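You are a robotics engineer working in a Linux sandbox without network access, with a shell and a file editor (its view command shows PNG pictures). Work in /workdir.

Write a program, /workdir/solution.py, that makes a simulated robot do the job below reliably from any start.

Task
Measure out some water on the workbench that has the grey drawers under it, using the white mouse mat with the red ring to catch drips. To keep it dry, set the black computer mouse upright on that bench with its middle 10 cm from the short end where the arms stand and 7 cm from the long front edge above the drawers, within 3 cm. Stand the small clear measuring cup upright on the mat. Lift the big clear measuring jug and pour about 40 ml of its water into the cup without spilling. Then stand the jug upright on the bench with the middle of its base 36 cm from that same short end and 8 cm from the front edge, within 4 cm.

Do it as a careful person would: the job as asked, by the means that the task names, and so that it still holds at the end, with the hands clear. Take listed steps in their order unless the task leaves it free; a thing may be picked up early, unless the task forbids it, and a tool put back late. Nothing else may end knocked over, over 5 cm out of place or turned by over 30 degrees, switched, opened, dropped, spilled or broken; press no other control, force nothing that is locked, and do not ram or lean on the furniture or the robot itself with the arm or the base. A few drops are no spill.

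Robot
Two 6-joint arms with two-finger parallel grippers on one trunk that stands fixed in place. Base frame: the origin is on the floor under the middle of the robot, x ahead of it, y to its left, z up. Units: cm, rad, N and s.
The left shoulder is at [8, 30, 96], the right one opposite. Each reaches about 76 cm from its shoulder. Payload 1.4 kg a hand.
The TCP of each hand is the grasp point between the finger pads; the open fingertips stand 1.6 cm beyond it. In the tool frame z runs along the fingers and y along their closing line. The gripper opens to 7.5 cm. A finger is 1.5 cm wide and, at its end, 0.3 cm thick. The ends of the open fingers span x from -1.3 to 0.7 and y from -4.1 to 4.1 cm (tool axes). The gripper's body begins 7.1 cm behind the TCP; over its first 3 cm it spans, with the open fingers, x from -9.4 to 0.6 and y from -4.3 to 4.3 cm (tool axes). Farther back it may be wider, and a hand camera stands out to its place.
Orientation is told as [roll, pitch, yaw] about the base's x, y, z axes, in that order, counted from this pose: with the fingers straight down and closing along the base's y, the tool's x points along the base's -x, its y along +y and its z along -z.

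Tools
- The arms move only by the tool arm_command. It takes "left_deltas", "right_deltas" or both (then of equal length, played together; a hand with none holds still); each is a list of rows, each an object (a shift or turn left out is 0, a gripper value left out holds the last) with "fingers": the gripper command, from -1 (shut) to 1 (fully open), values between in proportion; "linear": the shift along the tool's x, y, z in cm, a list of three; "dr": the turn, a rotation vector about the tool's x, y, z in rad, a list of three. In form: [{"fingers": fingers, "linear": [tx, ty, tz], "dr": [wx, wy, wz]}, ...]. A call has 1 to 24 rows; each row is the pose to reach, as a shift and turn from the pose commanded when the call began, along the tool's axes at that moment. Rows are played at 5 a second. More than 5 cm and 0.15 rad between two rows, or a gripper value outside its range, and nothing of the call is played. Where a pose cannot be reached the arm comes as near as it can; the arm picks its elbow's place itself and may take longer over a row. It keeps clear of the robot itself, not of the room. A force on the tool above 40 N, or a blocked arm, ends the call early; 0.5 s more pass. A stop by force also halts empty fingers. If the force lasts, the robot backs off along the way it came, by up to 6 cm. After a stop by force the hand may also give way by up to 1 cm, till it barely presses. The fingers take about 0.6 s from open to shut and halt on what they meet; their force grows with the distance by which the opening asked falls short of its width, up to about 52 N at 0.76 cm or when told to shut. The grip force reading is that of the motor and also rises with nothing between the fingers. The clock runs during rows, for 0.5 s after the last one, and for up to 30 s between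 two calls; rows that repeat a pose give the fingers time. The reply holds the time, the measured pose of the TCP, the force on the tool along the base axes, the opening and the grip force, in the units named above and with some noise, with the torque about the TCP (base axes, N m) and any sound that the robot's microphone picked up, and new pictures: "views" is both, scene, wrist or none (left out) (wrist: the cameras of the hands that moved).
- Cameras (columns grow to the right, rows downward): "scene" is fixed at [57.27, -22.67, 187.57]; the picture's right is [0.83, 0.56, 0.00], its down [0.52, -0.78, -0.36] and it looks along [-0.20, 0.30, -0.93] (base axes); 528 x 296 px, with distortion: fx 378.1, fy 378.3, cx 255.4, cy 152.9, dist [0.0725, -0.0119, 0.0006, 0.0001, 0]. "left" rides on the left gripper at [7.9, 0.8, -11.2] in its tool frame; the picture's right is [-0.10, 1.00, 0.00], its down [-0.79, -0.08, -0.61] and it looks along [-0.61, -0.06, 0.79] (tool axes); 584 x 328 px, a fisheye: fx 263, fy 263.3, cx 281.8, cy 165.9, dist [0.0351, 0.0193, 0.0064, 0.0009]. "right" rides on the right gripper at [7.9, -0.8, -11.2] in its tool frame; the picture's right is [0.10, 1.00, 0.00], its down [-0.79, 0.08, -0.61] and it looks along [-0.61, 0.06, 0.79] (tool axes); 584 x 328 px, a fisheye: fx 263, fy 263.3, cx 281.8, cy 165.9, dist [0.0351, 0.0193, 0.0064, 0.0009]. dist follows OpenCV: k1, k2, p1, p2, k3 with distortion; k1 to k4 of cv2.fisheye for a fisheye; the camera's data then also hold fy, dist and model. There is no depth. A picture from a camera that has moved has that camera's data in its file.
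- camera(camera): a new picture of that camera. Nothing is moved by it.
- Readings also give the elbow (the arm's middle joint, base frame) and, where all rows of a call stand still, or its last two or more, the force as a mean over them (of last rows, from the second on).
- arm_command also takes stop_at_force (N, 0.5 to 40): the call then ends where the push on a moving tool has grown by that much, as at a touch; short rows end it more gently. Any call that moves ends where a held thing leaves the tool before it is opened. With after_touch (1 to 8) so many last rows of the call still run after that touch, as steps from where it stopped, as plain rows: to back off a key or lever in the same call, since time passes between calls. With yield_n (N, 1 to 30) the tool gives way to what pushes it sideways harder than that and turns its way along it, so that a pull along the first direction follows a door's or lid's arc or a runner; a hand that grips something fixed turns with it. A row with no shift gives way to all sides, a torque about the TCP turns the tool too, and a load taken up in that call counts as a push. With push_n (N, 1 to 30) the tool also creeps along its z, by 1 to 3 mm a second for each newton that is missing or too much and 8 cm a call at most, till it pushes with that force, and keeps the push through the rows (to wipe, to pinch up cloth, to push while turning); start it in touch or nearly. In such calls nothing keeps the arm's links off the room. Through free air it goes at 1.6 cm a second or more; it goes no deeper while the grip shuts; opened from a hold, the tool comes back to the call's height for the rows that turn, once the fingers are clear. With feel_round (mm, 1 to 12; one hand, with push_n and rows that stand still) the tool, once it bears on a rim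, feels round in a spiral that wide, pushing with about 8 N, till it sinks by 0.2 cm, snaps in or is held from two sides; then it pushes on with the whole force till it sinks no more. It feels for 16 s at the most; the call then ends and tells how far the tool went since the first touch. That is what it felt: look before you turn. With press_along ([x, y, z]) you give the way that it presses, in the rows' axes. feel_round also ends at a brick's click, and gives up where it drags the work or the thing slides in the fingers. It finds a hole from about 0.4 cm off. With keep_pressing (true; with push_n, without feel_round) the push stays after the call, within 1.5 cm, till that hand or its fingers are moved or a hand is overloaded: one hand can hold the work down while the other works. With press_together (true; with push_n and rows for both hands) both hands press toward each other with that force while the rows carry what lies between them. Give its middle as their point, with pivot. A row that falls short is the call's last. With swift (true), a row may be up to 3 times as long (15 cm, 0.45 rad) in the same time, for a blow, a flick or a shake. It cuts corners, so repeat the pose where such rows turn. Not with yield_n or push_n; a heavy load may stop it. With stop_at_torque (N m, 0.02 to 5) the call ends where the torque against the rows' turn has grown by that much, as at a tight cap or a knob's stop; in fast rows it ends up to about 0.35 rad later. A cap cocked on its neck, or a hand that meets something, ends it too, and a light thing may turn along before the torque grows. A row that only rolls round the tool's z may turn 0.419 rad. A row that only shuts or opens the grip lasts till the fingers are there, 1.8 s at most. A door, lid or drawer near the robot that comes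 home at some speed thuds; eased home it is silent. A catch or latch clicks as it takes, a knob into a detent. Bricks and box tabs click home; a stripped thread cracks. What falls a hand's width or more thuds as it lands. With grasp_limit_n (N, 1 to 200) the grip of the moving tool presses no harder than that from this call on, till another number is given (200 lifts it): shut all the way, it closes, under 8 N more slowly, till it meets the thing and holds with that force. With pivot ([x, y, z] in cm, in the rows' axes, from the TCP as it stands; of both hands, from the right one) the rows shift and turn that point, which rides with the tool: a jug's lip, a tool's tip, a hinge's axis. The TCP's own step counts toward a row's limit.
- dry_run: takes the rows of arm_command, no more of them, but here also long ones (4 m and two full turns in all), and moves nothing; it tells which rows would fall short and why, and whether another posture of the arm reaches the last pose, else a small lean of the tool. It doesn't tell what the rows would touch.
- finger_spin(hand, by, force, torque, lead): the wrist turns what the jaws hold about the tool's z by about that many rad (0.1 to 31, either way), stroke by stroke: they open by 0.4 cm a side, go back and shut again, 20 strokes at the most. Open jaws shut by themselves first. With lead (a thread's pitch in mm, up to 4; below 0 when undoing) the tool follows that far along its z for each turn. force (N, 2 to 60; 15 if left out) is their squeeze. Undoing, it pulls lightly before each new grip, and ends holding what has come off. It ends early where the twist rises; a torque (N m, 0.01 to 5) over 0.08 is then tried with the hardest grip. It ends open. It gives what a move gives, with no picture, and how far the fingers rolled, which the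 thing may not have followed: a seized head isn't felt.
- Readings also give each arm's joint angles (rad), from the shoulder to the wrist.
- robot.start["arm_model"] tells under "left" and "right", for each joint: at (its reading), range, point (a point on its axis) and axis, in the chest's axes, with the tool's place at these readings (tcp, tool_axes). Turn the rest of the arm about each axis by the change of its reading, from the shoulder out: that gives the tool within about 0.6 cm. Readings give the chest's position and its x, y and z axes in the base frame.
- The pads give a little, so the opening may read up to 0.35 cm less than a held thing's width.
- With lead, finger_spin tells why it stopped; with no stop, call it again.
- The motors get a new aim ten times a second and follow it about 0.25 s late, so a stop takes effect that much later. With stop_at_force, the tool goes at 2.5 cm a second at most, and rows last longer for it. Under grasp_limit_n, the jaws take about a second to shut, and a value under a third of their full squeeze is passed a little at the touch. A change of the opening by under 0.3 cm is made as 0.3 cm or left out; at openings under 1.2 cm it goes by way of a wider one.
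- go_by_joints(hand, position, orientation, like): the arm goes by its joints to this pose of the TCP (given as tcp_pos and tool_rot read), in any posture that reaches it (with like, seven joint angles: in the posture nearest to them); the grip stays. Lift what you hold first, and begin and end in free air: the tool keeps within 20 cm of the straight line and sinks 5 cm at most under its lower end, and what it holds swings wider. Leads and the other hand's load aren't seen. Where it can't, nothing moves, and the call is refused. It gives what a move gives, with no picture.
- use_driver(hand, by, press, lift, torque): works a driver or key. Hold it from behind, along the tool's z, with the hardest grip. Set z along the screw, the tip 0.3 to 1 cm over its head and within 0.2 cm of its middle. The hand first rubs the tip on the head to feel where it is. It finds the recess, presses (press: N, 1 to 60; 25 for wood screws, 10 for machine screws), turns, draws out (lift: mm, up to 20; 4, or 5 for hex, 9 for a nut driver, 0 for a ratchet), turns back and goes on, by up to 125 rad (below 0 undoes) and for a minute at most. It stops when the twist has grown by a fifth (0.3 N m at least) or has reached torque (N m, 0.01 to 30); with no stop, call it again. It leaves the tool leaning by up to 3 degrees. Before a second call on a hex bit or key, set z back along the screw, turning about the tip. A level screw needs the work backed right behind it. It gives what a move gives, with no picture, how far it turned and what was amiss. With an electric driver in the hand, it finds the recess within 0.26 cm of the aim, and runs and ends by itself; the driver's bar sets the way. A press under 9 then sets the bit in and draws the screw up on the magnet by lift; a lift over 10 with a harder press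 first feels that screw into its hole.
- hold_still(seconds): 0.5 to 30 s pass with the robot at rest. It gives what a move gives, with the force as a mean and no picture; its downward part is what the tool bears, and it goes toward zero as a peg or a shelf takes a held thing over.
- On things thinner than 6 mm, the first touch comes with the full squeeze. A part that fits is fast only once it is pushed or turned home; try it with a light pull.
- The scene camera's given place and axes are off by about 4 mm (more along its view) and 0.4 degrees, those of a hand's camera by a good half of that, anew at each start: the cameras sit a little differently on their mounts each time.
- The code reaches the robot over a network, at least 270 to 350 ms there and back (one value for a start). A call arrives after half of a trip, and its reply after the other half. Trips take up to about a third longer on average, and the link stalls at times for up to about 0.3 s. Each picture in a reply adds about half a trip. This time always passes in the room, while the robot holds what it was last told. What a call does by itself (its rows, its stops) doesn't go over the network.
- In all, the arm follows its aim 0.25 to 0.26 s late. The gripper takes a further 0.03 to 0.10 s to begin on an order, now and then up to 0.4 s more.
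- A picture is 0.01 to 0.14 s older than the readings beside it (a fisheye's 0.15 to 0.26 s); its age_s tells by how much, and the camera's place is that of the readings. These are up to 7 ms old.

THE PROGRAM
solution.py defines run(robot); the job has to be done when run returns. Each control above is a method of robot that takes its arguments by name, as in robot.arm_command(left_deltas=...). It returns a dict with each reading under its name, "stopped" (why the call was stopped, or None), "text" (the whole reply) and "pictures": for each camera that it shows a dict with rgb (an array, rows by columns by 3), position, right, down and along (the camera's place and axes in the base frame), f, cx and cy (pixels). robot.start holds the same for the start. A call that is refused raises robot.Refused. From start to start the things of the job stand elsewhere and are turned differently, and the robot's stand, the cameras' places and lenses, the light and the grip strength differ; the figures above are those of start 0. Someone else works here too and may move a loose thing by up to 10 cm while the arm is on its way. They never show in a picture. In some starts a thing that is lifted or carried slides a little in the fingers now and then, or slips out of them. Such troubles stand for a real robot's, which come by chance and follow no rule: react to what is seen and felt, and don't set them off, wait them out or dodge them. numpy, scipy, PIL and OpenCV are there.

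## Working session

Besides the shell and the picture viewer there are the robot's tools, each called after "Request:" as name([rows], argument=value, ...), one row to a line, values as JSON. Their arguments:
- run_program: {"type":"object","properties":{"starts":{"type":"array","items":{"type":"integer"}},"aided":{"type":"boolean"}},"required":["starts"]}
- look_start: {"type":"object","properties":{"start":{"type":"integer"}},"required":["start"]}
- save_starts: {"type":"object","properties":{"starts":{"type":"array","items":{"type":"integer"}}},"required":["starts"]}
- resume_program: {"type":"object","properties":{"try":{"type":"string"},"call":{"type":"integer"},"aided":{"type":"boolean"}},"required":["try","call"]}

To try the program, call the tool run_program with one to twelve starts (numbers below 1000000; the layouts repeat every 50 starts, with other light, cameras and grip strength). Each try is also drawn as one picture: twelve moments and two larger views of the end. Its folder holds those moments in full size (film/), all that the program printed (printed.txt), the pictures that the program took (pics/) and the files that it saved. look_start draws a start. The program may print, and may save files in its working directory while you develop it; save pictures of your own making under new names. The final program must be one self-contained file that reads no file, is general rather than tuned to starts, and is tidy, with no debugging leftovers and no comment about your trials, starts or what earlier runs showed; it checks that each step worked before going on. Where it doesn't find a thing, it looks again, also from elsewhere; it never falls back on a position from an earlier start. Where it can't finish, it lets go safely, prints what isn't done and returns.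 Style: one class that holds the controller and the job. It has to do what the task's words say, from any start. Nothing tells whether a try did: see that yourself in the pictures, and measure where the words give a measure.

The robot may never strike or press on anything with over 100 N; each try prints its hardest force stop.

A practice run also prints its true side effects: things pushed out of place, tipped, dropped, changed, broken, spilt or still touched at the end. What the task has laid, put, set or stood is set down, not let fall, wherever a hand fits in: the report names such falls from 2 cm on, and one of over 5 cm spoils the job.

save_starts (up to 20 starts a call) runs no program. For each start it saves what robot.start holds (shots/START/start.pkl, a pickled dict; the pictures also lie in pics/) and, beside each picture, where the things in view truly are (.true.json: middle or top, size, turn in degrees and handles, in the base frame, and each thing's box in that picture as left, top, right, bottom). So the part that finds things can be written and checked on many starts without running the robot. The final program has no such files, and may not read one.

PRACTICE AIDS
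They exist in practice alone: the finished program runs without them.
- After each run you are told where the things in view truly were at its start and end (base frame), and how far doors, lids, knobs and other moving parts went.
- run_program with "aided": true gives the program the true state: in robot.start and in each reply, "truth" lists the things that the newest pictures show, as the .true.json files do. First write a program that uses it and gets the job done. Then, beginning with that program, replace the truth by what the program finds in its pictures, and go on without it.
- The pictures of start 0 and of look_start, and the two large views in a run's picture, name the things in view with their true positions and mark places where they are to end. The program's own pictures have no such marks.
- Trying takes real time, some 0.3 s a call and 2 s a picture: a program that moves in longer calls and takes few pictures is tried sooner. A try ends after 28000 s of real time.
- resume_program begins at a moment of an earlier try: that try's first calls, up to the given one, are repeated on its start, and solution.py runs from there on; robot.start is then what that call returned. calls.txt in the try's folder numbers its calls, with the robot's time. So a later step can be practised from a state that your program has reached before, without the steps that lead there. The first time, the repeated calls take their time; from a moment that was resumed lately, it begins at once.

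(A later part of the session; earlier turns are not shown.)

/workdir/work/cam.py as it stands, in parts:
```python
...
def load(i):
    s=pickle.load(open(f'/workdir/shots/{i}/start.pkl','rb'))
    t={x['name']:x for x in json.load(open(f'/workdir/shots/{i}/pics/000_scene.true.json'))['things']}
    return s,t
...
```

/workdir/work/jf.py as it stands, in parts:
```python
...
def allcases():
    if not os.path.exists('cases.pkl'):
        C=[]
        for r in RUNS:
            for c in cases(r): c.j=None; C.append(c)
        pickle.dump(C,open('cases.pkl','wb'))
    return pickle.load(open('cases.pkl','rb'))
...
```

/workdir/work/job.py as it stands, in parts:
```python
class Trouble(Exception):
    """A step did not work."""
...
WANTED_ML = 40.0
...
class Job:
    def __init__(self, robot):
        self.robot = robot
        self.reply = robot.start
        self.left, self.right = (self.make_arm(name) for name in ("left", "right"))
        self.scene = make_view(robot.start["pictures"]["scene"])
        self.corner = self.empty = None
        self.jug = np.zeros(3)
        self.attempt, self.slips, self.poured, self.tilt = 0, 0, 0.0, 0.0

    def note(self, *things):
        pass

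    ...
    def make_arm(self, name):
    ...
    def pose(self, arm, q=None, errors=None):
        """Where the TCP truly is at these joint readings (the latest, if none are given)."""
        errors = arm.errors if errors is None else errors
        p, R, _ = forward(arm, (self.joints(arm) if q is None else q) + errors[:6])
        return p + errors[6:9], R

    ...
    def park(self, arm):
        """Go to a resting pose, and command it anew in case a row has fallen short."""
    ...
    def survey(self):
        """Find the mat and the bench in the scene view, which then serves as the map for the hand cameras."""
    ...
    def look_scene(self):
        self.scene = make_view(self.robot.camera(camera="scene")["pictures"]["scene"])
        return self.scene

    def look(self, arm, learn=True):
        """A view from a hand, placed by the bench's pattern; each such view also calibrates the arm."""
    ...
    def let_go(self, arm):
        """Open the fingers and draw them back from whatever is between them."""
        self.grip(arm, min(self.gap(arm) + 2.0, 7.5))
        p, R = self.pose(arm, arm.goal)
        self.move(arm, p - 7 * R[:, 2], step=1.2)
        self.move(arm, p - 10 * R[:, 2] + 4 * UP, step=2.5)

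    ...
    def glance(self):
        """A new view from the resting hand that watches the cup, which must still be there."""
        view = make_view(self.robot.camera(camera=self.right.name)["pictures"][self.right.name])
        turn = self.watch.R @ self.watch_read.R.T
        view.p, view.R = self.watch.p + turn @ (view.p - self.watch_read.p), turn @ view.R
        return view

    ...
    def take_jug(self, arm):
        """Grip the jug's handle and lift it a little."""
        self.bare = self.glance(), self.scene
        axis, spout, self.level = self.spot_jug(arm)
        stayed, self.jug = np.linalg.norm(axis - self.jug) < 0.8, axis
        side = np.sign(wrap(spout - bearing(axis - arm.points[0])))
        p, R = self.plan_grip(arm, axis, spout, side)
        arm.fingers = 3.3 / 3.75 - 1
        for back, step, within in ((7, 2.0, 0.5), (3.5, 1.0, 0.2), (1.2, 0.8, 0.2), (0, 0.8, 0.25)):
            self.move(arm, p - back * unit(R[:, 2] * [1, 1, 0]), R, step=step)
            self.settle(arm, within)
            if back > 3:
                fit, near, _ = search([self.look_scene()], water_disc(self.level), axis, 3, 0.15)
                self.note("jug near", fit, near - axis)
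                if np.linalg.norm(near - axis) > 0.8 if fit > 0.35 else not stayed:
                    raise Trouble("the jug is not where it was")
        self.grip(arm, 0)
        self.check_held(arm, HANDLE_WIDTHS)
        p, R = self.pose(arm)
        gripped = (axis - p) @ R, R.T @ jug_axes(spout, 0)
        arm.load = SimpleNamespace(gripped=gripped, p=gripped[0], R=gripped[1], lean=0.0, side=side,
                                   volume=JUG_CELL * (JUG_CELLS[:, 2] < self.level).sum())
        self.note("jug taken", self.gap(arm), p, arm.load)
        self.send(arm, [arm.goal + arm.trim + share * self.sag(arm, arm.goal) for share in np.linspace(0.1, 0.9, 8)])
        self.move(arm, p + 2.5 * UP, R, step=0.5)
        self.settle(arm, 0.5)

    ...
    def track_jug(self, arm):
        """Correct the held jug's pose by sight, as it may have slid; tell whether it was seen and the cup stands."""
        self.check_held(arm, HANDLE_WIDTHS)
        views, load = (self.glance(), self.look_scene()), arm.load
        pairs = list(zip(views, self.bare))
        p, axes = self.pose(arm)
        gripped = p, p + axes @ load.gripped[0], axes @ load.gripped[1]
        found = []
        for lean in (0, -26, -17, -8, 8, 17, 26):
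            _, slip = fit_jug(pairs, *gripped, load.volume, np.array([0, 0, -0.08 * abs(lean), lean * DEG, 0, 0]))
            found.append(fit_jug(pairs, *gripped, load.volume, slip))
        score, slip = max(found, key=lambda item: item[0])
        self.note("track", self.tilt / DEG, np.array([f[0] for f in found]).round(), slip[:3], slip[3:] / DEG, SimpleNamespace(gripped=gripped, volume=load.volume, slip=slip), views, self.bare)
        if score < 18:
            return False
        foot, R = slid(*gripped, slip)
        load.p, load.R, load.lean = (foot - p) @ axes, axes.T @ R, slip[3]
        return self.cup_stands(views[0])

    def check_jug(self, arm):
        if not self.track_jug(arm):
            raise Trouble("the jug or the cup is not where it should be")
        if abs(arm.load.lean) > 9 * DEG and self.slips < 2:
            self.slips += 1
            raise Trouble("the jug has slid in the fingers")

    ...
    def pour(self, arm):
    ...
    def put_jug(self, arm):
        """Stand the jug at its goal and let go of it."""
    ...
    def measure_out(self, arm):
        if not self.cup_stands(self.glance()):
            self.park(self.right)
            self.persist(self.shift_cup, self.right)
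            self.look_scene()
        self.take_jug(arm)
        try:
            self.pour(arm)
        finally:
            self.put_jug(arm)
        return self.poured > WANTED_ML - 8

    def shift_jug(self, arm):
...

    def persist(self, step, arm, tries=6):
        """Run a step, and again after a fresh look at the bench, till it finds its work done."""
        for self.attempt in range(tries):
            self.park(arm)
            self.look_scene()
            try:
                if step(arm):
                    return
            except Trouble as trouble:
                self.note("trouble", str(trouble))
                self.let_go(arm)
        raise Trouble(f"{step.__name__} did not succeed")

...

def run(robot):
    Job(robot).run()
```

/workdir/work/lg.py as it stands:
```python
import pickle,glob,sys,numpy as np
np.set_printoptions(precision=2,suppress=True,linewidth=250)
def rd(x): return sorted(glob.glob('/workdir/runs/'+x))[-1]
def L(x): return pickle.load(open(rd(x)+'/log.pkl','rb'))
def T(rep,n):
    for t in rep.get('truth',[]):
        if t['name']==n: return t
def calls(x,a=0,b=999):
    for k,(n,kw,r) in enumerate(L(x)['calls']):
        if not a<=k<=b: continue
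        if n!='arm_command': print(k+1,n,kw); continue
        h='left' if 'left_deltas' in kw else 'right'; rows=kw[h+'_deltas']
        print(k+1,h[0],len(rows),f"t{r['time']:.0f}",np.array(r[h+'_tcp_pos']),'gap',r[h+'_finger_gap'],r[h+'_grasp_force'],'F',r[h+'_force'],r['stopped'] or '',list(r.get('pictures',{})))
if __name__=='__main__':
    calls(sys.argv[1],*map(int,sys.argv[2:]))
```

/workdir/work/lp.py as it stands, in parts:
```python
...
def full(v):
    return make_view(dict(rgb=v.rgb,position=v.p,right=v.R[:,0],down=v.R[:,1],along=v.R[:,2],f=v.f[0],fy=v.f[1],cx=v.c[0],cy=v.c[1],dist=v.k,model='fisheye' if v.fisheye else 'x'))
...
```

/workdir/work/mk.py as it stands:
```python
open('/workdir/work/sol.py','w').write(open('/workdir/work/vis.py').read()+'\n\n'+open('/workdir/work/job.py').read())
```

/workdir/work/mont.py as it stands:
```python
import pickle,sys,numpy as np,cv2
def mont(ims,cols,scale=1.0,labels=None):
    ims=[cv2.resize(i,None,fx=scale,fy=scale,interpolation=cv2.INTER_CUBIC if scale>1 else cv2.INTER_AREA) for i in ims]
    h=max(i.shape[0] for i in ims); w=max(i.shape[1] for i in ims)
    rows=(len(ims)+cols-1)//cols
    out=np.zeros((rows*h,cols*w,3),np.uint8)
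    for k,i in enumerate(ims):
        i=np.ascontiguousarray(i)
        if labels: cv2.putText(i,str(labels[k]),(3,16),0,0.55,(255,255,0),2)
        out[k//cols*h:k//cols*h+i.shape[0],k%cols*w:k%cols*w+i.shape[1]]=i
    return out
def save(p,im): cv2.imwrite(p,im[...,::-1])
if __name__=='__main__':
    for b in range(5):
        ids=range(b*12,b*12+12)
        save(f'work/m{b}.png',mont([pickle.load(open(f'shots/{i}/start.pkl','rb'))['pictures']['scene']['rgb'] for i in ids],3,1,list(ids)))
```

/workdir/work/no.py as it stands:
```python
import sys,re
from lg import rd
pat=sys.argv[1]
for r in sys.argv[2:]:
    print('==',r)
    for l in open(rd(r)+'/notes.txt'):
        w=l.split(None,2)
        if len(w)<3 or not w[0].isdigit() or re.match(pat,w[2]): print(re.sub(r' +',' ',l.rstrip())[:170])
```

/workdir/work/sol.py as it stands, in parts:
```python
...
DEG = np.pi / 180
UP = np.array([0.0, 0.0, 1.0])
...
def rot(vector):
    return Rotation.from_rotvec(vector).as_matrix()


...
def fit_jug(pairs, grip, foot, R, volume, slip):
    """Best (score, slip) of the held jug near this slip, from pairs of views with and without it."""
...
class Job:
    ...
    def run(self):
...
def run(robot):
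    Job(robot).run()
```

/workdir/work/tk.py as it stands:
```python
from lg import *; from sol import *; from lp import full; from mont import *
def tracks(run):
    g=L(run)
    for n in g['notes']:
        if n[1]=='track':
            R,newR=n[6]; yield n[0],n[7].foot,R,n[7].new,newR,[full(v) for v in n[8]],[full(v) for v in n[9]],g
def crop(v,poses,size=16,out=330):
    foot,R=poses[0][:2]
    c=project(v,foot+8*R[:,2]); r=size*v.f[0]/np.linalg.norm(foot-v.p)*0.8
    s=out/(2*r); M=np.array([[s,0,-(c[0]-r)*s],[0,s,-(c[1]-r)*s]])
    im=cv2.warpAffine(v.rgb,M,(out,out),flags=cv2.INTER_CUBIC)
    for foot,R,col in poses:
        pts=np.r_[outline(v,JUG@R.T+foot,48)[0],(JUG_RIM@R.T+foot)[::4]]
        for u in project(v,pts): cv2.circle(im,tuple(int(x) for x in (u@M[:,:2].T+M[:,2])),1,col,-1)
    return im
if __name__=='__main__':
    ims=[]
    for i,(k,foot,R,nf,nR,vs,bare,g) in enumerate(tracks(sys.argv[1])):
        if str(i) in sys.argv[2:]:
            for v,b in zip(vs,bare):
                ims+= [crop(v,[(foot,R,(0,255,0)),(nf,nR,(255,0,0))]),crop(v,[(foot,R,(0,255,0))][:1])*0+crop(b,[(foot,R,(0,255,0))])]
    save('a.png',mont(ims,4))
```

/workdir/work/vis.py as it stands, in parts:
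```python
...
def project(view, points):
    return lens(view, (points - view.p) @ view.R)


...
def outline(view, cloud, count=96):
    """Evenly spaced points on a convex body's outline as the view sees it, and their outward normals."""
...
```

```bash
cd /workdir/work; grep -n "def allcases" -A8 jf.py; grep -c "def slid" sol.py; cat > tk2.py <<'E'
from jf import allcases
from lp import *
import time
def track(pairs,gripped,vol):
    found=[]
    for lean in (0,-26,-17,-8,8,17,26):
        _,slip=fit_jug(pairs,*gripped,vol,np.array([0,0,-0.08*abs(lean),lean*DEG,0,0]))
        found.append(fit_jug(pairs,*gripped,vol,slip))
    return max(found,key=lambda x:x[0]),[round(f[0]) for f in found]
if __name__=='__main__':
    M=np.array([-1.5,0,7.25]); E=[]
    for c in allcases():
        t=time.time()
        (score,slip),sc=track([(c.r1,c.r0),(c.s1,c.s0)],(c.tcp,c.foot,c.R),c.vol)
        f,R=slid(c.tcp,c.foot,c.R,slip); A=rot(c.sp*UP)
        e0=(c.foot+c.R@M-c.ft-c.Rt@M)@A; e=(f+R@M-c.ft-c.Rt@M)@A; E.append(np.r_[e0,e])
        print(c.run[:3]+c.run[9:],'%.0f'%(c.tilt/DEG),round(score),slip[:3].round(1),(slip[3:]/DEG).round(),'err',e0.round(1),e.round(1),'dt %.0f'%(np.arccos(R[2,2])/DEG-c.t['tilt']),'%.1fs'%(time.time()-t))
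    print(np.median(np.abs(E),0))
E
python tk2.py
```

```text
42:def allcases():
43-    if not os.path.exists('cases.pkl'):
44-        C=[]
45-        for r in RUNS:
46-            for c in cases(r): c.j=None; C.append(c)
47-        pickle.dump(C,open('cases.pkl','wb'))
48-    return pickle.load(open('cases.pkl','rb'))
49-if __name__=='__main__':
50-    C=allcases()
1
01412 25 69 [ 0.2 -0.2  0.2] [1. 1. 0.] err [-0.  -0.2  0.2] [ 0.2 -0.3  0.2] dt 0 0.3s
01412 40 63 [0.2 0.1 0.1] [-1.  1.  1.] err [ 0.  -0.3  0.3] [ 0.1 -0.1  0.1] dt -0 0.3s
01412 47 69 [0.1 0.2 0.2] [-2.  2. -0.] err [-0.1 -0.3  0.3] [-0.  -0.1  0.2] dt 1 0.2s
01422 25 57 [-0.2 -0.3  0.1] [-8.  1. -1.] err [ 0.3  0.6 -0.1] [ 0.1 -0.2  0.1] dt -1 0.3s
01422 41 57 [-0.2 -0.5  0.1] [-8.  0.  1.] err [ 0.2  0.6 -0. ] [ 0.2 -0.2  0.2] dt -2 0.2s
01422 49 57 [-0.1 -0.1  0.2] [-8.  2. -2.] err [ 0.1  0.6 -0.1] [-0.  -0.2  0.2] dt 0 0.2s
0143 24 44 [-0.2  0.4 -0.7] [-0. -1.  1.] err [ 0.4 -0.8  0.2] [ 0.1 -0.3 -0.2] dt -3 0.3s
0143 42 54 [-0.2  0.6 -0.1] [-1.  1. -1.] err [ 0.4 -0.9  0.1] [ 0.2 -0.4  0.1] dt -1 0.2s
0143 49 66 [-0.2  0.7  0.1] [-2.  2. -0.] err [ 0.3 -0.9  0. ] [ 0.  -0.3  0.1] dt 0 0.2s
0145 25 42 [ 0.3 -0.5 -0.6] [ 2.  1. -1.] err [-0.1  0.8  0.7] [-0.1  0.3 -0.1] dt -0 0.3s
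0145 43 49 [ 0.2 -0.5 -0.5] [ 1.  1. -1.] err [-0.1  0.8  0.5] [-0.3  0.1 -0. ] dt -0 0.2s
0145 50 52 [ 0.3 -0.6 -0.4] [ 1.  1. -1.] err [-0.1  0.8  0.6] [-0.3  0.1  0. ] dt -0 0.2s
0175 25 54 [-0.4 -0.  -1.1] [ 1.  0. -1.] err [ 0.4 -0.1  0.6] [-0.4 -0.2 -0.2] dt -2 0.3s
0175 44 49 [ 0.  -0.2 -0.5] [0. 1. 1.] err [ 0.2 -0.1  0.5] [-0.2 -0.1  0. ] dt -0 0.2s
0175 50 53 [ 0.   0.1 -0.7] [ 2.  1. -0.] err [ 0.3 -0.2  0.5] [-0.4 -0.2 -0.1] dt -1 0.2s
01712 24 76 [ 0.   0.2 -1.5] [-4. -1.  1.] err [ 0.5 -0.6  0.5] [-0.1 -0.2 -0.8] dt -2 0.2s
01712 38 84 [ 0.1  0.4 -1.2] [-4.  1.  0.] err [ 0.8 -0.8  0.7] [ 0.1 -0.4 -0.4] dt -0 0.2s
01712 46 73 [ 0.2  0.3 -1.4] [-2.  0.  2.] err [ 0.8 -0.8  0.7] [ 0.  -0.2 -0.5] dt -1 0.2s
01822 24 66 [-0.1  0.4  0.1] [-2.  1.  1.] err [ 0.4 -0.6  0.1] [ 0.3 -0.1  0.2] dt -1 0.3s
01822 41 74 [-0.4  0.1  0. ] [0. 0. 2.] err [ 0.3 -0.7  0. ] [-0.  -0.3  0.3] dt -1 0.2s
01822 48 62 [-0.1  0.4  0. ] [-0.  1.  0.] err [ 0.3 -0.7  0. ] [ 0.1 -0.3  0. ] dt -1 0.2s
01822 52 67 [-0.2  0.1  0. ] [-1.  2.  3.] err [ 0.4 -0.7  0.1] [ 0.1 -0.3  0.1] dt -0 0.2s
01830 25 52 [-0.4  0.2 -0.7] [ 2. -2. -1.] err [ 0.5  0.1 -0.2] [-0.   0.2 -0.3] dt -3 0.3s
01830 43 79 [-0.3  0.2  0.2] [ 0.  1. -1.] err [ 0.4  0.  -0.2] [0.2 0.1 0. ] dt 0 0.2s
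01830 49 65 [-0.3  0.2  0.1] [-0.  1. -2.] err [ 0.3  0.1 -0.2] [ 0.1  0.  -0.1] dt -0 0.2s
01830 54 65 [-0.4 -0.1  0.3] [0. 2. 1.] err [ 0.3  0.  -0.3] [0.1 0.  0. ] dt 1 0.2s
0184 25 40 [-0.3  0.  -0.2] [ 1. -0.  0.] err [ 0.5 -0.1  0.4] [ 0.1 -0.1  0.4] dt -1 0.3s
0184 40 45 [-0.  -0.1  0.5] [-3.  2.  1.] err [ 0.5 -0.1  0.3] [ 0.6 -0.   0.5] dt 2 0.3s
0184 47 46 [-0.2 -0.2 -0.3] [-1.  0.  1.] err [ 0.5 -0.1  0.3] [ 0.1 -0.1  0.2] dt -1 0.2s
0184 52 48 [-0.1 -0.2 -0.7] [1. 0. 1.] err [ 0.5 -0.1  0.3] [-0.1 -0.1 -0.1] dt -0 0.2s
01844 25 48 [-0.1 -0.3 -0. ] [ 0.  0. -1.] err [-0.1  0.1  0.4] [-0.3 -0.3  0.4] dt -2 0.3s
01844 44 53 [0.2 0.1 0.1] [ 0.  1. -2.] err [-0.3 -0.   0.4] [-0.2 -0.2  0.2] dt -1 0.2s
01844 51 49 [ 0.2 -0.2 -0.1] [-0.  1.  0.] err [-0.2  0.   0.4] [-0.2 -0.1  0.1] dt -1 0.2s
01844 55 50 [ 0.2 -0.2  0.2] [-2.  2. -1.] err [-0.3  0.1  0.4] [-0.2 -0.3  0.3] dt -0 0.2s
01817 24 51 [-0.1  0.5 -1.8] [-23.   2.   1.] err [ 1. -1.  2.] [ 0.1 -0.1  0.2] dt -1 0.3s
01817 38 49 [-0.6 -0.2 -2.2] [1. 2. 1.] err [ 1.5 -1.1  1.7] [-0.4 -1.   0.2] dt -7 0.3s
01817 46 53 [-0.1  0.4 -1.8] [-22.   2.   3.] err [ 1.5 -1.1  1.5] [-0.1  0.   0.1] dt -2 0.2s
01817 50 52 [-0.1  0.6 -1.7] [-22.   3.   1.] err [ 1.8 -1.1  1.3] [ 0.1 -0.2  0.1] dt -1 0.2s
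[0.33 0.6  0.33 0.13 0.18 0.15]
```

```bash
cd /workdir/work; cat > t8.py <<'E'
from tk2 import *; from tk import tracks
g=L('019_start31'); N=g['notes']
kt=[n for n in N if n[1]=='jug taken'][-1]; k0=kt[0]; load=kt[4]
j=Job.__new__(Job); j.robot=SimpleNamespace(start=g['start']); j.reply=g['start']; arm=j.make_arm('left')
for n in N:
    if n[1]=='errors' and n[2]=='left' and n[0]<=k0: arm.errors=n[3]
for i,(k,foot,R,nf,nR,vs,bare,_) in enumerate(tracks('019_start31')):
    while 'left_joint angles' not in g['calls'][k-1][2]: k-=1
    j.reply=g['calls'][k-1][2]; p,A=j.pose(arm)
    (score,slip),sc=track(list(zip(vs,bare)),(p,p+A@load.p,A@load.R),load.volume-(43 if i==4 else 0))
    print(sc,slip[:3],slip[3:]/DEG)
E
python t8.py
python - <<'E'
s=open('/workdir/work/job.py').read()
s=s.replace("load.p, load.R, load.lean = (foot - p) @ axes, axes.T @ R, slip[3]","load.p, load.R, load.slip = (foot - p) @ axes, axes.T @ R, slip")
s=s.replace("if abs(arm.load.lean) > 9 * DEG and self.slips < 2:","if (abs(arm.load.slip[2:4]) > [1.7, 9 * DEG]).any() and self.slips < 2:")
s=s.replace("lean=0.0, side=side","slip=np.zeros(6), side=side")
open('/workdir/work/job.py','w').write(s)
E
python mk.py
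```

```text
[85, 38, 72, 80, 86, 41, 30] [-0.07  0.29 -0.06] [0.34 0.7  0.45]
[42, 30, 39, 39, 46, 41, 21] [ 0.14 -0.17 -0.32] [ 1.75  0.55 -0.79]
[37, 26, 29, 34, 38, 36, 18] [-0.07 -0.35  0.1 ] [0.3  0.91 1.31]
[38, 25, 29, 32, 36, 38, 23] [ 0.44  0.19 -0.1 ] [ 1.61  0.44 -1.49]
[72, 33, 53, 70, 73, 61, 27] [-0.11  0.02  0.23] [0.01 2.33 0.13]
```

```bash
cd /workdir/work; python - <<'E'
s=open('job.py').read()
old=s[s.index("    def persist(self, step, arm, tries=6):"):s.index("def run(robot):")]
new='''    def persist(self, step, arm):
        """Run a step, and again after a fresh look at the bench, till it finds its work done; tell whether it did."""
        for self.attempt in range(6):
            try:
                self.park(arm)
                self.look_scene()
                if step(arm):
                    return True
            except self.troubles as trouble:
                self.note("trouble", str(trouble))
                self.reason = trouble
                self.back_off(arm)
        return False

    def back_off(self, arm):
        """Set down what the hand still holds and draw it back."""
        for _ in range(3):
            with suppress(*self.troubles):
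                return self.put_jug(arm) if arm.load else self.let_go(arm)

    def run(self):
        steps = [("setting the mouse aside", self.shift_mouse, self.left),
                 ("standing the cup on the mat", self.shift_cup, self.right),
                 ("pouring the water", self.measure_out, self.left),
                 ("standing the jug at its place", self.shift_jug, self.left),
                 ("checking the mouse's place", self.shift_mouse, self.left)]
        with suppress(*self.troubles):
            self.survey()
        with suppress(*self.troubles):
            self.park(self.right)
        while steps and self.persist(*steps[0][1:]):
            steps.pop(0)
        for arm in (self.left, self.right):
            with suppress(*self.troubles):
                self.park(arm)
        if steps:
            print(f"Not done: {', '.join(step[0] for step in steps)} ({self.reason}).")
        else:
            print(f"Done: about {self.poured:.0f} ml are in the cup.")


'''
s=s.replace(old,new)
s=s.replace('''        self.robot = robot
        self.reply = robot.start
''','''        self.robot, self.reply = robot, robot.start
        self.troubles, self.reason = (Trouble, robot.Refused), "it did not stay as it was left"
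''')
s=s.replace('''            self.persist(self.shift_cup, self.right)
            self.look_scene()
''','''            if not self.persist(self.shift_cup, self.right):
                raise Trouble("the cup could not be put back on the mat")
            self.look_scene()
''')
s=s.replace('''        self.take_jug(arm)
        try:
            self.pour(arm)
        finally:
            self.put_jug(arm)
        return self.poured > WANTED_ML - 8
''','''        self.take_jug(arm)
        self.pour(arm)
        self.put_jug(arm)
        self.note("after", self.glance())
        return self.poured > WANTED_ML - 8
''')
open('job.py','w').write(s)
E
python mk.py
cat ../solution.py
```

```text
import sys
sys.path.insert(0,'/workdir/work')
import wrap
def run(robot): wrap.go(robot)
```

Request:
run_program(starts=[46,17,8,39,27,15], aided=true)

```text
start 46: the program ran to its end; ended at 295 s after 197 calls; force stops 0; side effects: none; picture: runs/020_start46/film.png
truly, at the start (base frame, cm): computer mouse middle [49.6, 4.9, 94.2], turned -117.0 degrees; workbench right end top [36.1, 4.9, 92.0], turned -135.0 degrees; measuring cup middle [43.6, -17.0, 94.5], turned 38.0 degrees; mouse pad middle [54.2, 1.8, 92.1], turned -115.0 degrees; measuring jug middle [61.7, 30.9, 99.2], turned 40.0 degrees; workbench middle [113.1, 50.6, 46.0], turned -135.0 degrees; workshop sign middle [63.8, -15.3, 104.4], turned -132.0 degrees; top chest drawer middle [75.7, 22.4, 73.7], slid to 0.0 (shut 0.0, open 38.0); second chest drawer middle [75.7, 22.4, 67.6], slid to 0.0 (shut 0.0, open 38.0)
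truly, at the end (base frame, cm): computer mouse middle [32.8, 2.0, 93.9], turned -117.0 degrees; workbench right end top [36.1, 4.9, 92.0], turned -135.0 degrees; measuring cup middle [54.2, 1.6, 94.8], turned 38.0 degrees; mouse pad middle [54.3, 1.7, 92.1], turned -115.0 degrees; measuring jug middle [53.2, 20.3, 99.4], turned 43.0 degrees; workbench middle [113.1, 50.6, 46.0], turned -135.0 degrees; workshop sign middle [63.8, -15.3, 104.4], turned -132.0 degrees; gear shifter middle [37.9, 70.4, 116.2], turned to 0.0 degrees (shut 0.0, open 60.0); rear brake lever middle [39.5, 71.0, 112.8], turned to -0.0 degrees (shut 0.0, open 13.0)
truly, parts that move: top chest drawer slides from 0 (shut) to 380 (open) mm: 0 at the start, 0 to 0 on the way, 0 at the end; second chest drawer slides from 0 (shut) to 380 (open) mm: 0 at the start, 0 to 0 on the way, 0 at the end; gear shifter turns from 0 (shut) to 60 (open) degrees: 0 at the start, 0 to 0 on the way, 0 at the end; rear brake lever turns from 0 (shut) to 13 (open) degrees: -0 at the start, -0 to -0 on the way, -0 at the end; third chest drawer slides from 0 (shut) to 380 (open) mm: 0 at the start, 0 to 0 on the way, 0 at the end
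Done: about 46 ml are in the cup.

start 17: the program ran to its end; ended at 271 s after 185 calls; force stops 0; side effects: none; picture: runs/020_start17/film.png
truly, at the start (base frame, cm): computer mouse middle [49.6, 4.9, 94.2], turned -117.0 degrees; workbench right end top [36.1, 4.9, 92.0], turned -135.0 degrees; measuring cup middle [37.8, -10.7, 94.5], turned -15.0 degrees; mouse pad middle [54.2, 1.8, 92.1], turned -115.0 degrees; measuring jug middle [55.2, 25.5, 99.2], turned 44.0 degrees; workbench middle [113.1, 50.6, 46.0], turned -135.0 degrees; degreaser can middle [60.1, -26.5, 101.4], turned -75.0 degrees; workshop sign middle [63.8, -15.3, 104.4], turned -132.0 degrees; vice handle middle [-4.0, -50.6, 96.1], turned to 3960.0 degrees (shut 0.0, open 6300.0)
truly, at the end (base frame, cm): computer mouse middle [32.9, 1.6, 93.9], turned -117.0 degrees; workbench right end top [36.1, 4.9, 92.0], turned -135.0 degrees; measuring cup middle [54.2, 1.4, 94.8], turned -19.0 degrees; mouse pad middle [54.3, 1.8, 92.1], turned -115.0 degrees; measuring jug middle [53.1, 20.6, 99.4], turned 42.0 degrees; workbench middle [113.1, 50.6, 46.0], turned -135.0 degrees; degreaser can middle [60.1, -26.5, 101.4], turned -75.0 degrees; workshop sign middle [63.8, -15.3, 104.4], turned -132.0 degrees; vice handle middle [-4.0, -50.6, 96.1], turned to 3960.0 degrees (shut 0.0, open 6300.0)
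truly, parts that move: vice handle turns from 0 (shut) to 6300 (open) degrees: 3960 at the start, 3960 to 3960 on the way, 3960 at the end; top chest drawer slides from 0 (shut) to 380 (open) mm: 0 at the start, 0 to 0 on the way, 0 at the end; second chest drawer slides from 0 (shut) to 380 (open) mm: 0 at the start, 0 to 0 on the way, 0 at the end; rear brake lever turns from 0 (shut) to 13 (open) degrees: -0 at the start, -0 to -0 on the way, -0 at the end; gear shifter turns from 0 (shut) to 60 (open) degrees: 0 at the start, 0 to 0 on the way, 0 at the end; third chest drawer slides from 0 (shut) to 380 (open) mm: 0 at the start, 0 to 0 on the way, 0 at the end
Done: about 43 ml are in the cup.

start 8: the program ran to its end; ended at 252 s after 167 calls; force stops 0; side effects: none; picture: runs/020_start8/film.png
truly, at the start (base frame, cm): computer mouse middle [49.6, 4.9, 94.2], turned -117.0 degrees; workbench right end top [36.1, 4.9, 92.0], turned -135.0 degrees; measuring cup middle [42.0, -13.9, 94.5], turned 126.0 degrees; mouse pad middle [54.2, 1.8, 92.1], turned -115.0 degrees; measuring jug middle [56.2, 25.1, 99.2], turned -135.0 degrees; workbench middle [113.1, 50.6, 46.0], turned -135.0 degrees; degreaser can middle [60.1, -26.5, 101.4], turned -75.0 degrees; workshop sign middle [63.8, -15.3, 104.4], turned -132.0 degrees; vice handle middle [-4.0, -50.6, 96.1], turned to 3960.0 degrees (shut 0.0, open 6300.0)
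truly, at the end (base frame, cm): computer mouse middle [33.4, 2.1, 93.9], turned -117.0 degrees; workbench right end top [36.1, 4.9, 92.0], turned -135.0 degrees; measuring cup middle [53.9, 1.7, 94.8], turned 126.0 degrees; mouse pad middle [54.3, 1.8, 92.1], turned -115.0 degrees; measuring jug middle [51.8, 19.0, 99.4], turned -134.0 degrees; workbench middle [113.1, 50.6, 46.0], turned -135.0 degrees; degreaser can middle [60.1, -26.5, 101.4], turned -75.0 degrees; workshop sign middle [63.8, -15.3, 104.4], turned -132.0 degrees; vice handle middle [-4.0, -50.6, 96.1], turned to 3960.0 degrees (shut 0.0, open 6300.0)
truly, parts that move: vice handle turns from 0 (shut) to 6300 (open) degrees: 3960 at the start, 3960 to 3960 on the way, 3960 at the end; top chest drawer slides from 0 (shut) to 380 (open) mm: 0 at the start, 0 to 0 on the way, 0 at the end; second chest drawer slides from 0 (shut) to 380 (open) mm: 0 at the start, 0 to 0 on the way, 0 at the end; rear brake lever turns from 0 (shut) to 13 (open) degrees: -0 at the start, -0 to -0 on the way, -0 at the end; gear shifter turns from 0 (shut) to 60 (open) degrees: 0 at the start, 0 to 0 on the way, 0 at the end
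Done: about 42 ml are in the cup.

start 39: the program ran to its end; ended at 269 s after 179 calls; force stops 0; side effects: none; picture: runs/020_start39/film.png
truly, at the start (base frame, cm): computer mouse middle [49.6, -2.2, 94.2], turned -117.0 degrees; workbench right end top [36.1, -2.1, 92.0], turned -135.0 degrees; measuring cup middle [36.8, -15.5, 94.5], turned 135.0 degrees; mouse pad middle [54.2, -5.3, 92.1], turned -115.0 degrees; measuring jug middle [56.2, 18.1, 99.2], turned -135.0 degrees; workbench middle [113.1, 43.5, 46.0], turned -135.0 degrees; degreaser can middle [60.1, -33.5, 101.4], turned -75.0 degrees; workshop sign middle [63.8, -22.3, 104.4], turned -132.0 degrees; top chest drawer middle [75.7, 15.3, 73.7], slid to 0.0 (shut 0.0, open 38.0); second chest drawer middle [75.7, 15.4, 67.6], slid to 0.0 (shut 0.0, open 38.0)
truly, at the end (base frame, cm): computer mouse middle [33.1, -5.3, 93.9], turned -123.0 degrees; workbench right end top [36.1, -2.1, 92.0], turned -135.0 degrees; measuring cup middle [54.1, -5.4, 94.8], turned 135.0 degrees; mouse pad middle [54.3, -5.3, 92.1], turned -115.0 degrees; measuring jug middle [51.7, 11.3, 99.5], turned -135.0 degrees; workbench middle [113.1, 43.5, 46.0], turned -135.0 degrees; degreaser can middle [60.1, -33.5, 101.4], turned -75.0 degrees; workshop sign middle [63.8, -22.3, 104.4], turned -132.0 degrees; vice handle middle [-4.0, -57.7, 96.1], turned to 3960.0 degrees (shut 0.0, open 6300.0)
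truly, parts that move: top chest drawer slides from 0 (shut) to 380 (open) mm: 0 at the start, 0 to 0 on the way, 0 at the end; second chest drawer slides from 0 (shut) to 380 (open) mm: 0 at the start, 0 to 0 on the way, 0 at the end; vice handle turns from 0 (shut) to 6300 (open) degrees: 3960 at the start, 3960 to 3960 on the way, 3960 at the end; rear brake lever turns from 0 (shut) to 13 (open) degrees: -0 at the start, -0 to -0 on the way, -0 at the end; gear shifter turns from 0 (shut) to 60 (open) degrees: 0 at the start, 0 to 0 on the way, 0 at the end
Done: about 42 ml are in the cup.

start 27: the program ran to its end; ended at 263 s after 138 calls; force stops 0; side effects: none; picture: runs/020_start27/film.png
truly, at the start (base frame, cm): computer mouse middle [49.6, 4.9, 94.2], turned -117.0 degrees; workbench right end top [36.1, 4.9, 92.0], turned -135.0 degrees; measuring cup middle [46.2, -17.5, 94.5], turned 172.0 degrees; mouse pad middle [54.2, 1.8, 92.1], turned -115.0 degrees; measuring jug middle [56.2, 26.2, 99.2], turned 36.0 degrees; workbench middle [113.1, 50.6, 46.0], turned -135.0 degrees; degreaser can middle [60.1, -26.5, 101.4], turned -75.0 degrees; workshop sign middle [63.8, -15.3, 104.4], turned -132.0 degrees; vice handle middle [-4.0, -50.6, 96.1], turned to 3960.0 degrees (shut 0.0, open 6300.0)
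truly, at the end (base frame, cm): computer mouse middle [33.3, 1.9, 93.9], turned -117.0 degrees; workbench right end top [36.1, 4.9, 92.0], turned -135.0 degrees; measuring cup middle [49.2, -16.8, 94.5], turned 174.0 degrees; mouse pad middle [54.2, 1.8, 92.1], turned -115.0 degrees; measuring jug middle [56.2, 26.2, 99.2], turned 36.0 degrees; workbench middle [113.1, 50.6, 46.0], turned -135.0 degrees; degreaser can middle [60.1, -26.5, 101.4], turned -75.0 degrees; vice handle middle [-4.0, -50.6, 96.1], turned to 3960.0 degrees (shut 0.0, open 6300.0); gear shifter middle [37.9, 70.4, 116.2], turned to 0.0 degrees (shut 0.0, open 60.0); rear brake lever middle [39.5, 71.0, 112.8], turned to -0.0 degrees (shut 0.0, open 13.0); workshop sign middle [63.8, -15.3, 104.4], turned -132.0 degrees
truly, parts that move: vice handle turns from 0 (shut) to 6300 (open) degrees: 3960 at the start, 3960 to 3960 on the way, 3960 at the end; gear shifter turns from 0 (shut) to 60 (open) degrees: 0 at the start, 0 to 0 on the way, 0 at the end; rear brake lever turns from 0 (shut) to 13 (open) degrees: -0 at the start, -0 to -0 on the way, -0 at the end; top chest drawer slides from 0 (shut) to 380 (open) mm: 0 at the start, 0 to 0 on the way, 0 at the end; second chest drawer slides from 0 (shut) to 380 (open) mm: 0 at the start, 0 to 0 on the way, 0 at the end
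Not done: standing the cup on the mat, pouring the water, standing the jug at its place, checking the mouse's place (the right hand does not hold its thing).

start 15: the program ran to its end; ended at 467 s after 301 calls; force stops 0; side effects: none; picture: runs/020_start15/film.png
truly, at the start (base frame, cm): computer mouse middle [49.6, 4.9, 94.2], turned -117.0 degrees; workbench right end top [36.1, 4.9, 92.0], turned -135.0 degrees; measuring cup middle [42.5, -16.6, 94.5], turned 28.0 degrees; mouse pad middle [54.2, 1.8, 92.1], turned -115.0 degrees; measuring jug middle [56.2, 25.1, 99.2], turned -135.0 degrees; workbench middle [113.1, 50.6, 46.0], turned -135.0 degrees; degreaser can middle [60.1, -26.5, 101.4], turned -75.0 degrees; workshop sign middle [63.8, -15.3, 104.4], turned -132.0 degrees
truly, at the end (base frame, cm): computer mouse middle [33.1, 1.8, 93.9], turned -118.0 degrees; workbench right end top [36.1, 4.9, 92.0], turned -135.0 degrees; measuring cup middle [54.1, 1.3, 94.8], turned 22.0 degrees; mouse pad middle [54.2, 1.8, 92.1], turned -115.0 degrees; measuring jug middle [52.1, 18.7, 99.5], turned -135.0 degrees; workbench middle [113.1, 50.6, 46.0], turned -135.0 degrees; degreaser can middle [60.1, -26.5, 101.4], turned -75.0 degrees; workshop sign middle [63.8, -15.3, 104.4], turned -132.0 degrees
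truly, parts that move: top chest drawer slides from 0 (shut) to 380 (open) mm: 0 at the start, 0 to 0 on the way, 0 at the end; second chest drawer slides from 0 (shut) to 380 (open) mm: 0 at the start, 0 to 0 on the way, 0 at the end; rear brake lever turns from 0 (shut) to 13 (open) degrees: -0 at the start, -0 to -0 on the way, -0 at the end; gear shifter turns from 0 (shut) to 60 (open) degrees: 0 at the start, 0 to 0 on the way, 0 at the end
Done: about 40 ml are in the cup.
```

```bash
cd /workdir/work; python no.py 'cup|trouble|taken|put' 020_start27; python no.py 'trouble|track|calm|brim|jug|taken|cup [0-9]' 020_start15
```

```text
== 020_start27
16 t27 taken 5.45 [ 0.09 -0.05 2.37]
23 t39 put 5.41 [ 0.33 -0.19 2.72] 2.37
38 t64 cup 0.67 [ 47.04 -16.57 92. ] 0.43 0.57 0.55 0.79
38 t64 cup way 18.11 18.11 35.00 0.00
40 t68 cup near 0.19 [-0.9 -1.5 0. ]
40 t68 trouble the cup is not where it was
52 t90 cup 0.54 [49.74 5.78 92.3 ] 0.56 0.54 0.26 0.43
52 t90 cup way 39.28 39.28 35.00 0.00
54 t94 cup near 0.30 [-0.3 0.4 0. ]
61 t109 taken 0.00 [-0.03 0.04 2.72]
61 t109 trouble the right hand does not hold its thing
73 t132 cup 0.40 [47.24 3.13 92.3 ] 0.37 0.43 0.18 0.28
73 t132 trouble the cup was not found
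86 t158 cup 0.55 [49.59 5.78 92.3 ] 0.59 0.55 0.25 0.42
86 t158 cup way 24.38 39.38 35.00 0.01
88 t162 cup near 0.24 [ 1.3 -1.2 0. ]
94 t177 taken 0.00 [0.25 0.06 2.79]
94 t177 trouble the right hand does not hold its thing
107 t202 cup 0.62 [ 49.89 -16.02 92. ] 0.34 0.50 0.42 0.79
107 t202 cup way 2.66 17.66 38.00 0.00
109 t206 cup near 0.14 [-1.2 -0.4 0. ]
109 t206 trouble the cup is not where it was
122 t230 cup 0.56 [49.74 5.78 92.3 ] 0.57 0.55 0.24 0.41
122 t230 cup way 39.28 39.28 35.00 0.00
124 t234 cup near 0.29 [-0.4 0.4 0. ]
131 t250 taken 0.00 [ 0.02 -0.04 2.98]
131 t250 trouble the right hand does not hold its thing
== 020_start15
15 t26 taken 5.48 [ 0.07 -0.07 2.35]
37 t62 cup 0.77 [ 41.85 -16.28 92. ] 0.57 0.66 0.46 0.90
44 t75 taken 5.87 [-0.01 -0.03 2.97]
66 t107 jug wide 0.64 [55.97 26.02 92. ]
72 t118 jug 0.86 [56.57 26.82 92. ] 4.40 0.35 -133.50
74 t124 jug near 0.72 [-0.15 -0.15 0. ]
77 t128 jug near 0.74 [ 0.15 -0.3 0. ]
83 t137 jug taken 0.96 [50.28 19.7 98.94]
89 t146 track 0.00 [66. 20. 65. 64. 64. 66. 62.] [-0.53 -0.26 -1.14] [ 4. 2.57 -0.94]
89 t146 brim 56.75 10.25
94 t157 track 34.75 [52. 22. 28. 43. 49. 46. 34.] [-0.09 0.09 -1.25] [ 4.52 1.71 -2.72]
98 t162 track 45.75 [47. 17. 33. 30. 46. 49. 17.] [-0.21 -0.52 -1.81] [ 5.59 -0.06 1.12]
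98 t162 trouble the jug has slid in the fingers
102 t172 track 0.00 [99. 23. 26. 93. 98. 98. 40.] [-0.51 -0.12 -1.14] [4.87 1.93 0.47]
112 t187 jug put [ 45.56 13.33 100.03] [ 0.12 0.82 0.78 0.12 0.09 -0.23]
122 t204 jug wide 0.88 [51.77 20.02 92. ]
128 t214 jug 0.89 [52.27 20.52 92. ] 4.50 0.35 -136.50
130 t220 jug near 0.82 [ 0.15 -0.15 0. ]
135 t226 jug near 0.81 [ 0.15 -0.15 0. ]
139 t233 jug taken 0.96 [45.4 13.84 98.66]
145 t241 track 0.00 [81. 24. 65. 80. 83. 81. 64.] [-0.35 -0.13 0.13] [-0.19 2.61 0.38]
145 t241 brim 56.50 10.25
150 t252 track 34.50 [49. 20. 29. 32. 51. 42. 27.] [-0.35 -0.47 -1.63] [4.9 1.65 0.4 ]
153 t256 track 45.50 [50. 21. 26. 50. 53. 46. 22.] [-0.28 -0.18 -1.72] [ 5.71 1.17 -0.86]
153 t256 trouble the jug has slid in the fingers
157 t266 track 0.00 [82. 25. 24. 64. 82. 73. 38.] [-0.59 -0.26 -0.98] [4.11 3.01 0.76]
166 t279 jug put [45.22 13.72 99.52] [-0.31 0.56 0.88 -0.19 -0.41 0.06]
176 t295 jug wide 0.87 [51.77 20.02 92. ]
182 t306 jug 0.89 [52.17 20.42 92. ] 4.50 0.27 -135.50
184 t312 jug near 0.82 [ 0.15 -0.3 0. ]
187 t315 jug near 0.81 [ 0.15 -0.3 0. ]
191 t322 jug taken 0.96 [45.58 13.46 98.73]
197 t330 track 0.00 [78. 26. 65. 72. 73. 74. 49.] [-0.4 -0.18 0.2 ] [-0.63 3.22 -0.36]
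197 t330 brim 56.50 10.25
202 t341 track 34.50 [60. 38. 52. 56. 57. 51. 35.] [-0.33 -0.32 -0.12] [ 0.15 1.75 -0.57]
205 t345 track 45.50 [48. 22. 44. 52. 47. 44. 19.] [-0.22 -0.27 -0.2 ] [ 0.12 0.91 -0.72]
208 t348 track 51.50 [41. 29. 38. 41. 46. 47. 20.] [-0.28 -0.48 -0.67] [ 1.18 0.61 -0.13]
249 t382 calm 40.14
253 t392 track 0.00 [77. 32. 66. 77. 80. 68. 38.] [-0.44 -0.08 0.15] [ 0.01 3.12 -0.21]
262 t406 jug put [45.76 13.18 98.33] [ 0.25 0.74 0.71 0.06 0.35 -0.15]
269 t417 jug stands 0.87 [0.65 0.05 0. ]
283 t440 taken 5.48 [ 0.16 -0.09 2.38]
```

```bash
cd /workdir/work; python no.py 'trouble|track|calm|cup [0-9]' 020_start46 020_start17 020_start8 020_start39
```

```text
== 020_start46
43 t74 cup 0.64 [ 44.13 -17.8 92. ] 0.52 0.64 -0.01 0.68
103 t173 track 0.00 [82. 31. 78. 86. 91. 45. 36.] [-0.18 -0.1 0.03] [-0.98 1.25 0.89]
109 t188 track 31.25 [62. 33. 68. 67. 73. 70. 22.] [ 0.21 -0.1 0.37] [0.18 1.53 0.51]
112 t192 track 42.25 [76. 30. 34. 56. 61. 44. 27.] [ 0.26 -0.08 0.24] [0.16 1.73 1.19]
115 t195 track 48.25 [57. 30. 51. 60. 59. 52. 46.] [0.1 0.23 0.33] [ 0.19 1.8 -0.62]
166 t242 calm 46.17
171 t255 track 0.00 [71. 26. 77. 85. 88. 42. 41.] [-0.02 0.25 0.15] [-0.67 1.08 -0.58]
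== 020_start17
38 t64 cup 0.69 [ 37.59 -11.03 92. ] 0.65 0.71 0.57 0.68
96 t157 track 0.00 [ 99. 21. 99. 104. 101. 45. 48.] [-0.12 0.05 0.41] [-0.17 1.71 -0.39]
102 t171 track 31.00 [47. 23. 65. 60. 52. 53. 28.] [-0.28 -0.02 0.26] [-1.02 1.74 0.43]
105 t175 track 42.00 [60. 21. 51. 67. 45. 27. 31.] [-0.09 0.27 0.53] [-0.94 2.59 -1.19]
108 t178 track 48.00 [41. 29. 45. 40. 46. 43. 34.] [-0.19 0.33 0.13] [-0.83 2.1 -0.48]
157 t222 calm 42.71
162 t235 track 0.00 [104. 30. 102. 109. 97. 44. 31.] [0.11 0.01 0.29] [-0.83 1.84 -0. ]
== 020_start8
37 t65 cup 0.73 [ 41.85 -13.27 92. ] 0.63 0.69 0.52 0.78
86 t149 track 0.00 [91. 22. 81. 92. 93. 84. 25.] [-0.37 0.53 -0.53] [0.21 1.5 1.56]
91 t161 track 32.25 [45. 31. 39. 39. 47. 30. 19.] [-0.07 0.2 -1.02] [2.8 0.74 2.84]
94 t164 track 43.25 [46. 15. 33. 42. 39. 40. 24.] [ 0.11 0.43 -0.6 ] [2.2 1.48 1.71]
97 t168 track 49.25 [44. 15. 29. 42. 43. 43. 22.] [ 0.09 0.83 -0.8 ] [ 2.34 0.52 -1.1 ]
140 t205 calm 41.85
144 t216 track 0.00 [90. 42. 73. 89. 89. 56. 27.] [-0.54 0.5 -0.38] [0.63 1.92 1.69]
== 020_start39
41 t70 cup 0.53 [ 36.71 -15.03 92. ] 0.56 0.54 0.46 0.51
94 t161 track 0.00 [ 98. 25. 86. 99. 100. 81. 18.] [-0.31 0.05 -0.14] [ 0.29 0.87 -1.07]
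99 t172 track 33.00 [56. 36. 51. 53. 57. 57. 21.] [ 0.21 0.12 -0.29] [ 0.93 0.79 -0.69]
102 t176 track 44.00 [53. 23. 40. 56. 55. 47. 19.] [0.08 0.04 0.18] [-0.82 1.65 -2.62]
105 t180 track 50.00 [48. 30. 47. 46. 46. 47. 20.] [ 0.29 0.06 -0.02] [ 0.52 1.2 -1.25]
152 t223 calm 41.85
156 t233 track 0.00 [88. 28. 82. 87. 90. 95. 26.] [-0.37 0.1 0.01] [ 0.25 1.35 -0.48]
```

```bash
cd /workdir/work; cat > t8.py <<'E'
from lg import *; from sol import *; from lp import full
from mont import *
g=L('020_start27'); N=g['notes']
for k,(n,kw,r) in enumerate(g['calls']):
    t=T(r,'measuring cup') if r.get('pictures') else None
    if t and k<45: print(k+1,t['centre'],end='; ')
ims=[];lab=[]
for n in N:
    if n[1]=='look' and n[2]=='right' and n[0] in(40,109,107)or n[1]=='look' and 44<n[0]<=52:
        v=full(n[-1]); im=v.rgb.copy()
        for pl,c in ((np.array([49.89,-16.02,92]),(0,255,0)),(np.array([49.74,5.78,92.3]),(255,0,0))):
            for u in project(v,outline(v,CUP+pl,24)[0]): cv2.circle(im,tuple(int(x) for x in u),1,c,-1)
        ims.append(im);lab.append(f'{n[0]} {n[3]}')
save('a.png',mont(ims,2,1.2,lab))
E
rm -f a.png; python t8.py
```

```text
5 [46.2, -17.5, 94.5]; 7 [46.2, -17.5, 94.5]; 9 [46.2, -17.5, 94.5]; 29 [46.2, -17.5, 94.5]; 32 [46.2, -17.5, 94.5]; 34 [46.2, -17.5, 94.5]; 36 [46.2, -17.5, 94.5]; 38 [46.2, -17.5, 94.5]; 40 [49.2, -16.8, 94.5]; 
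```

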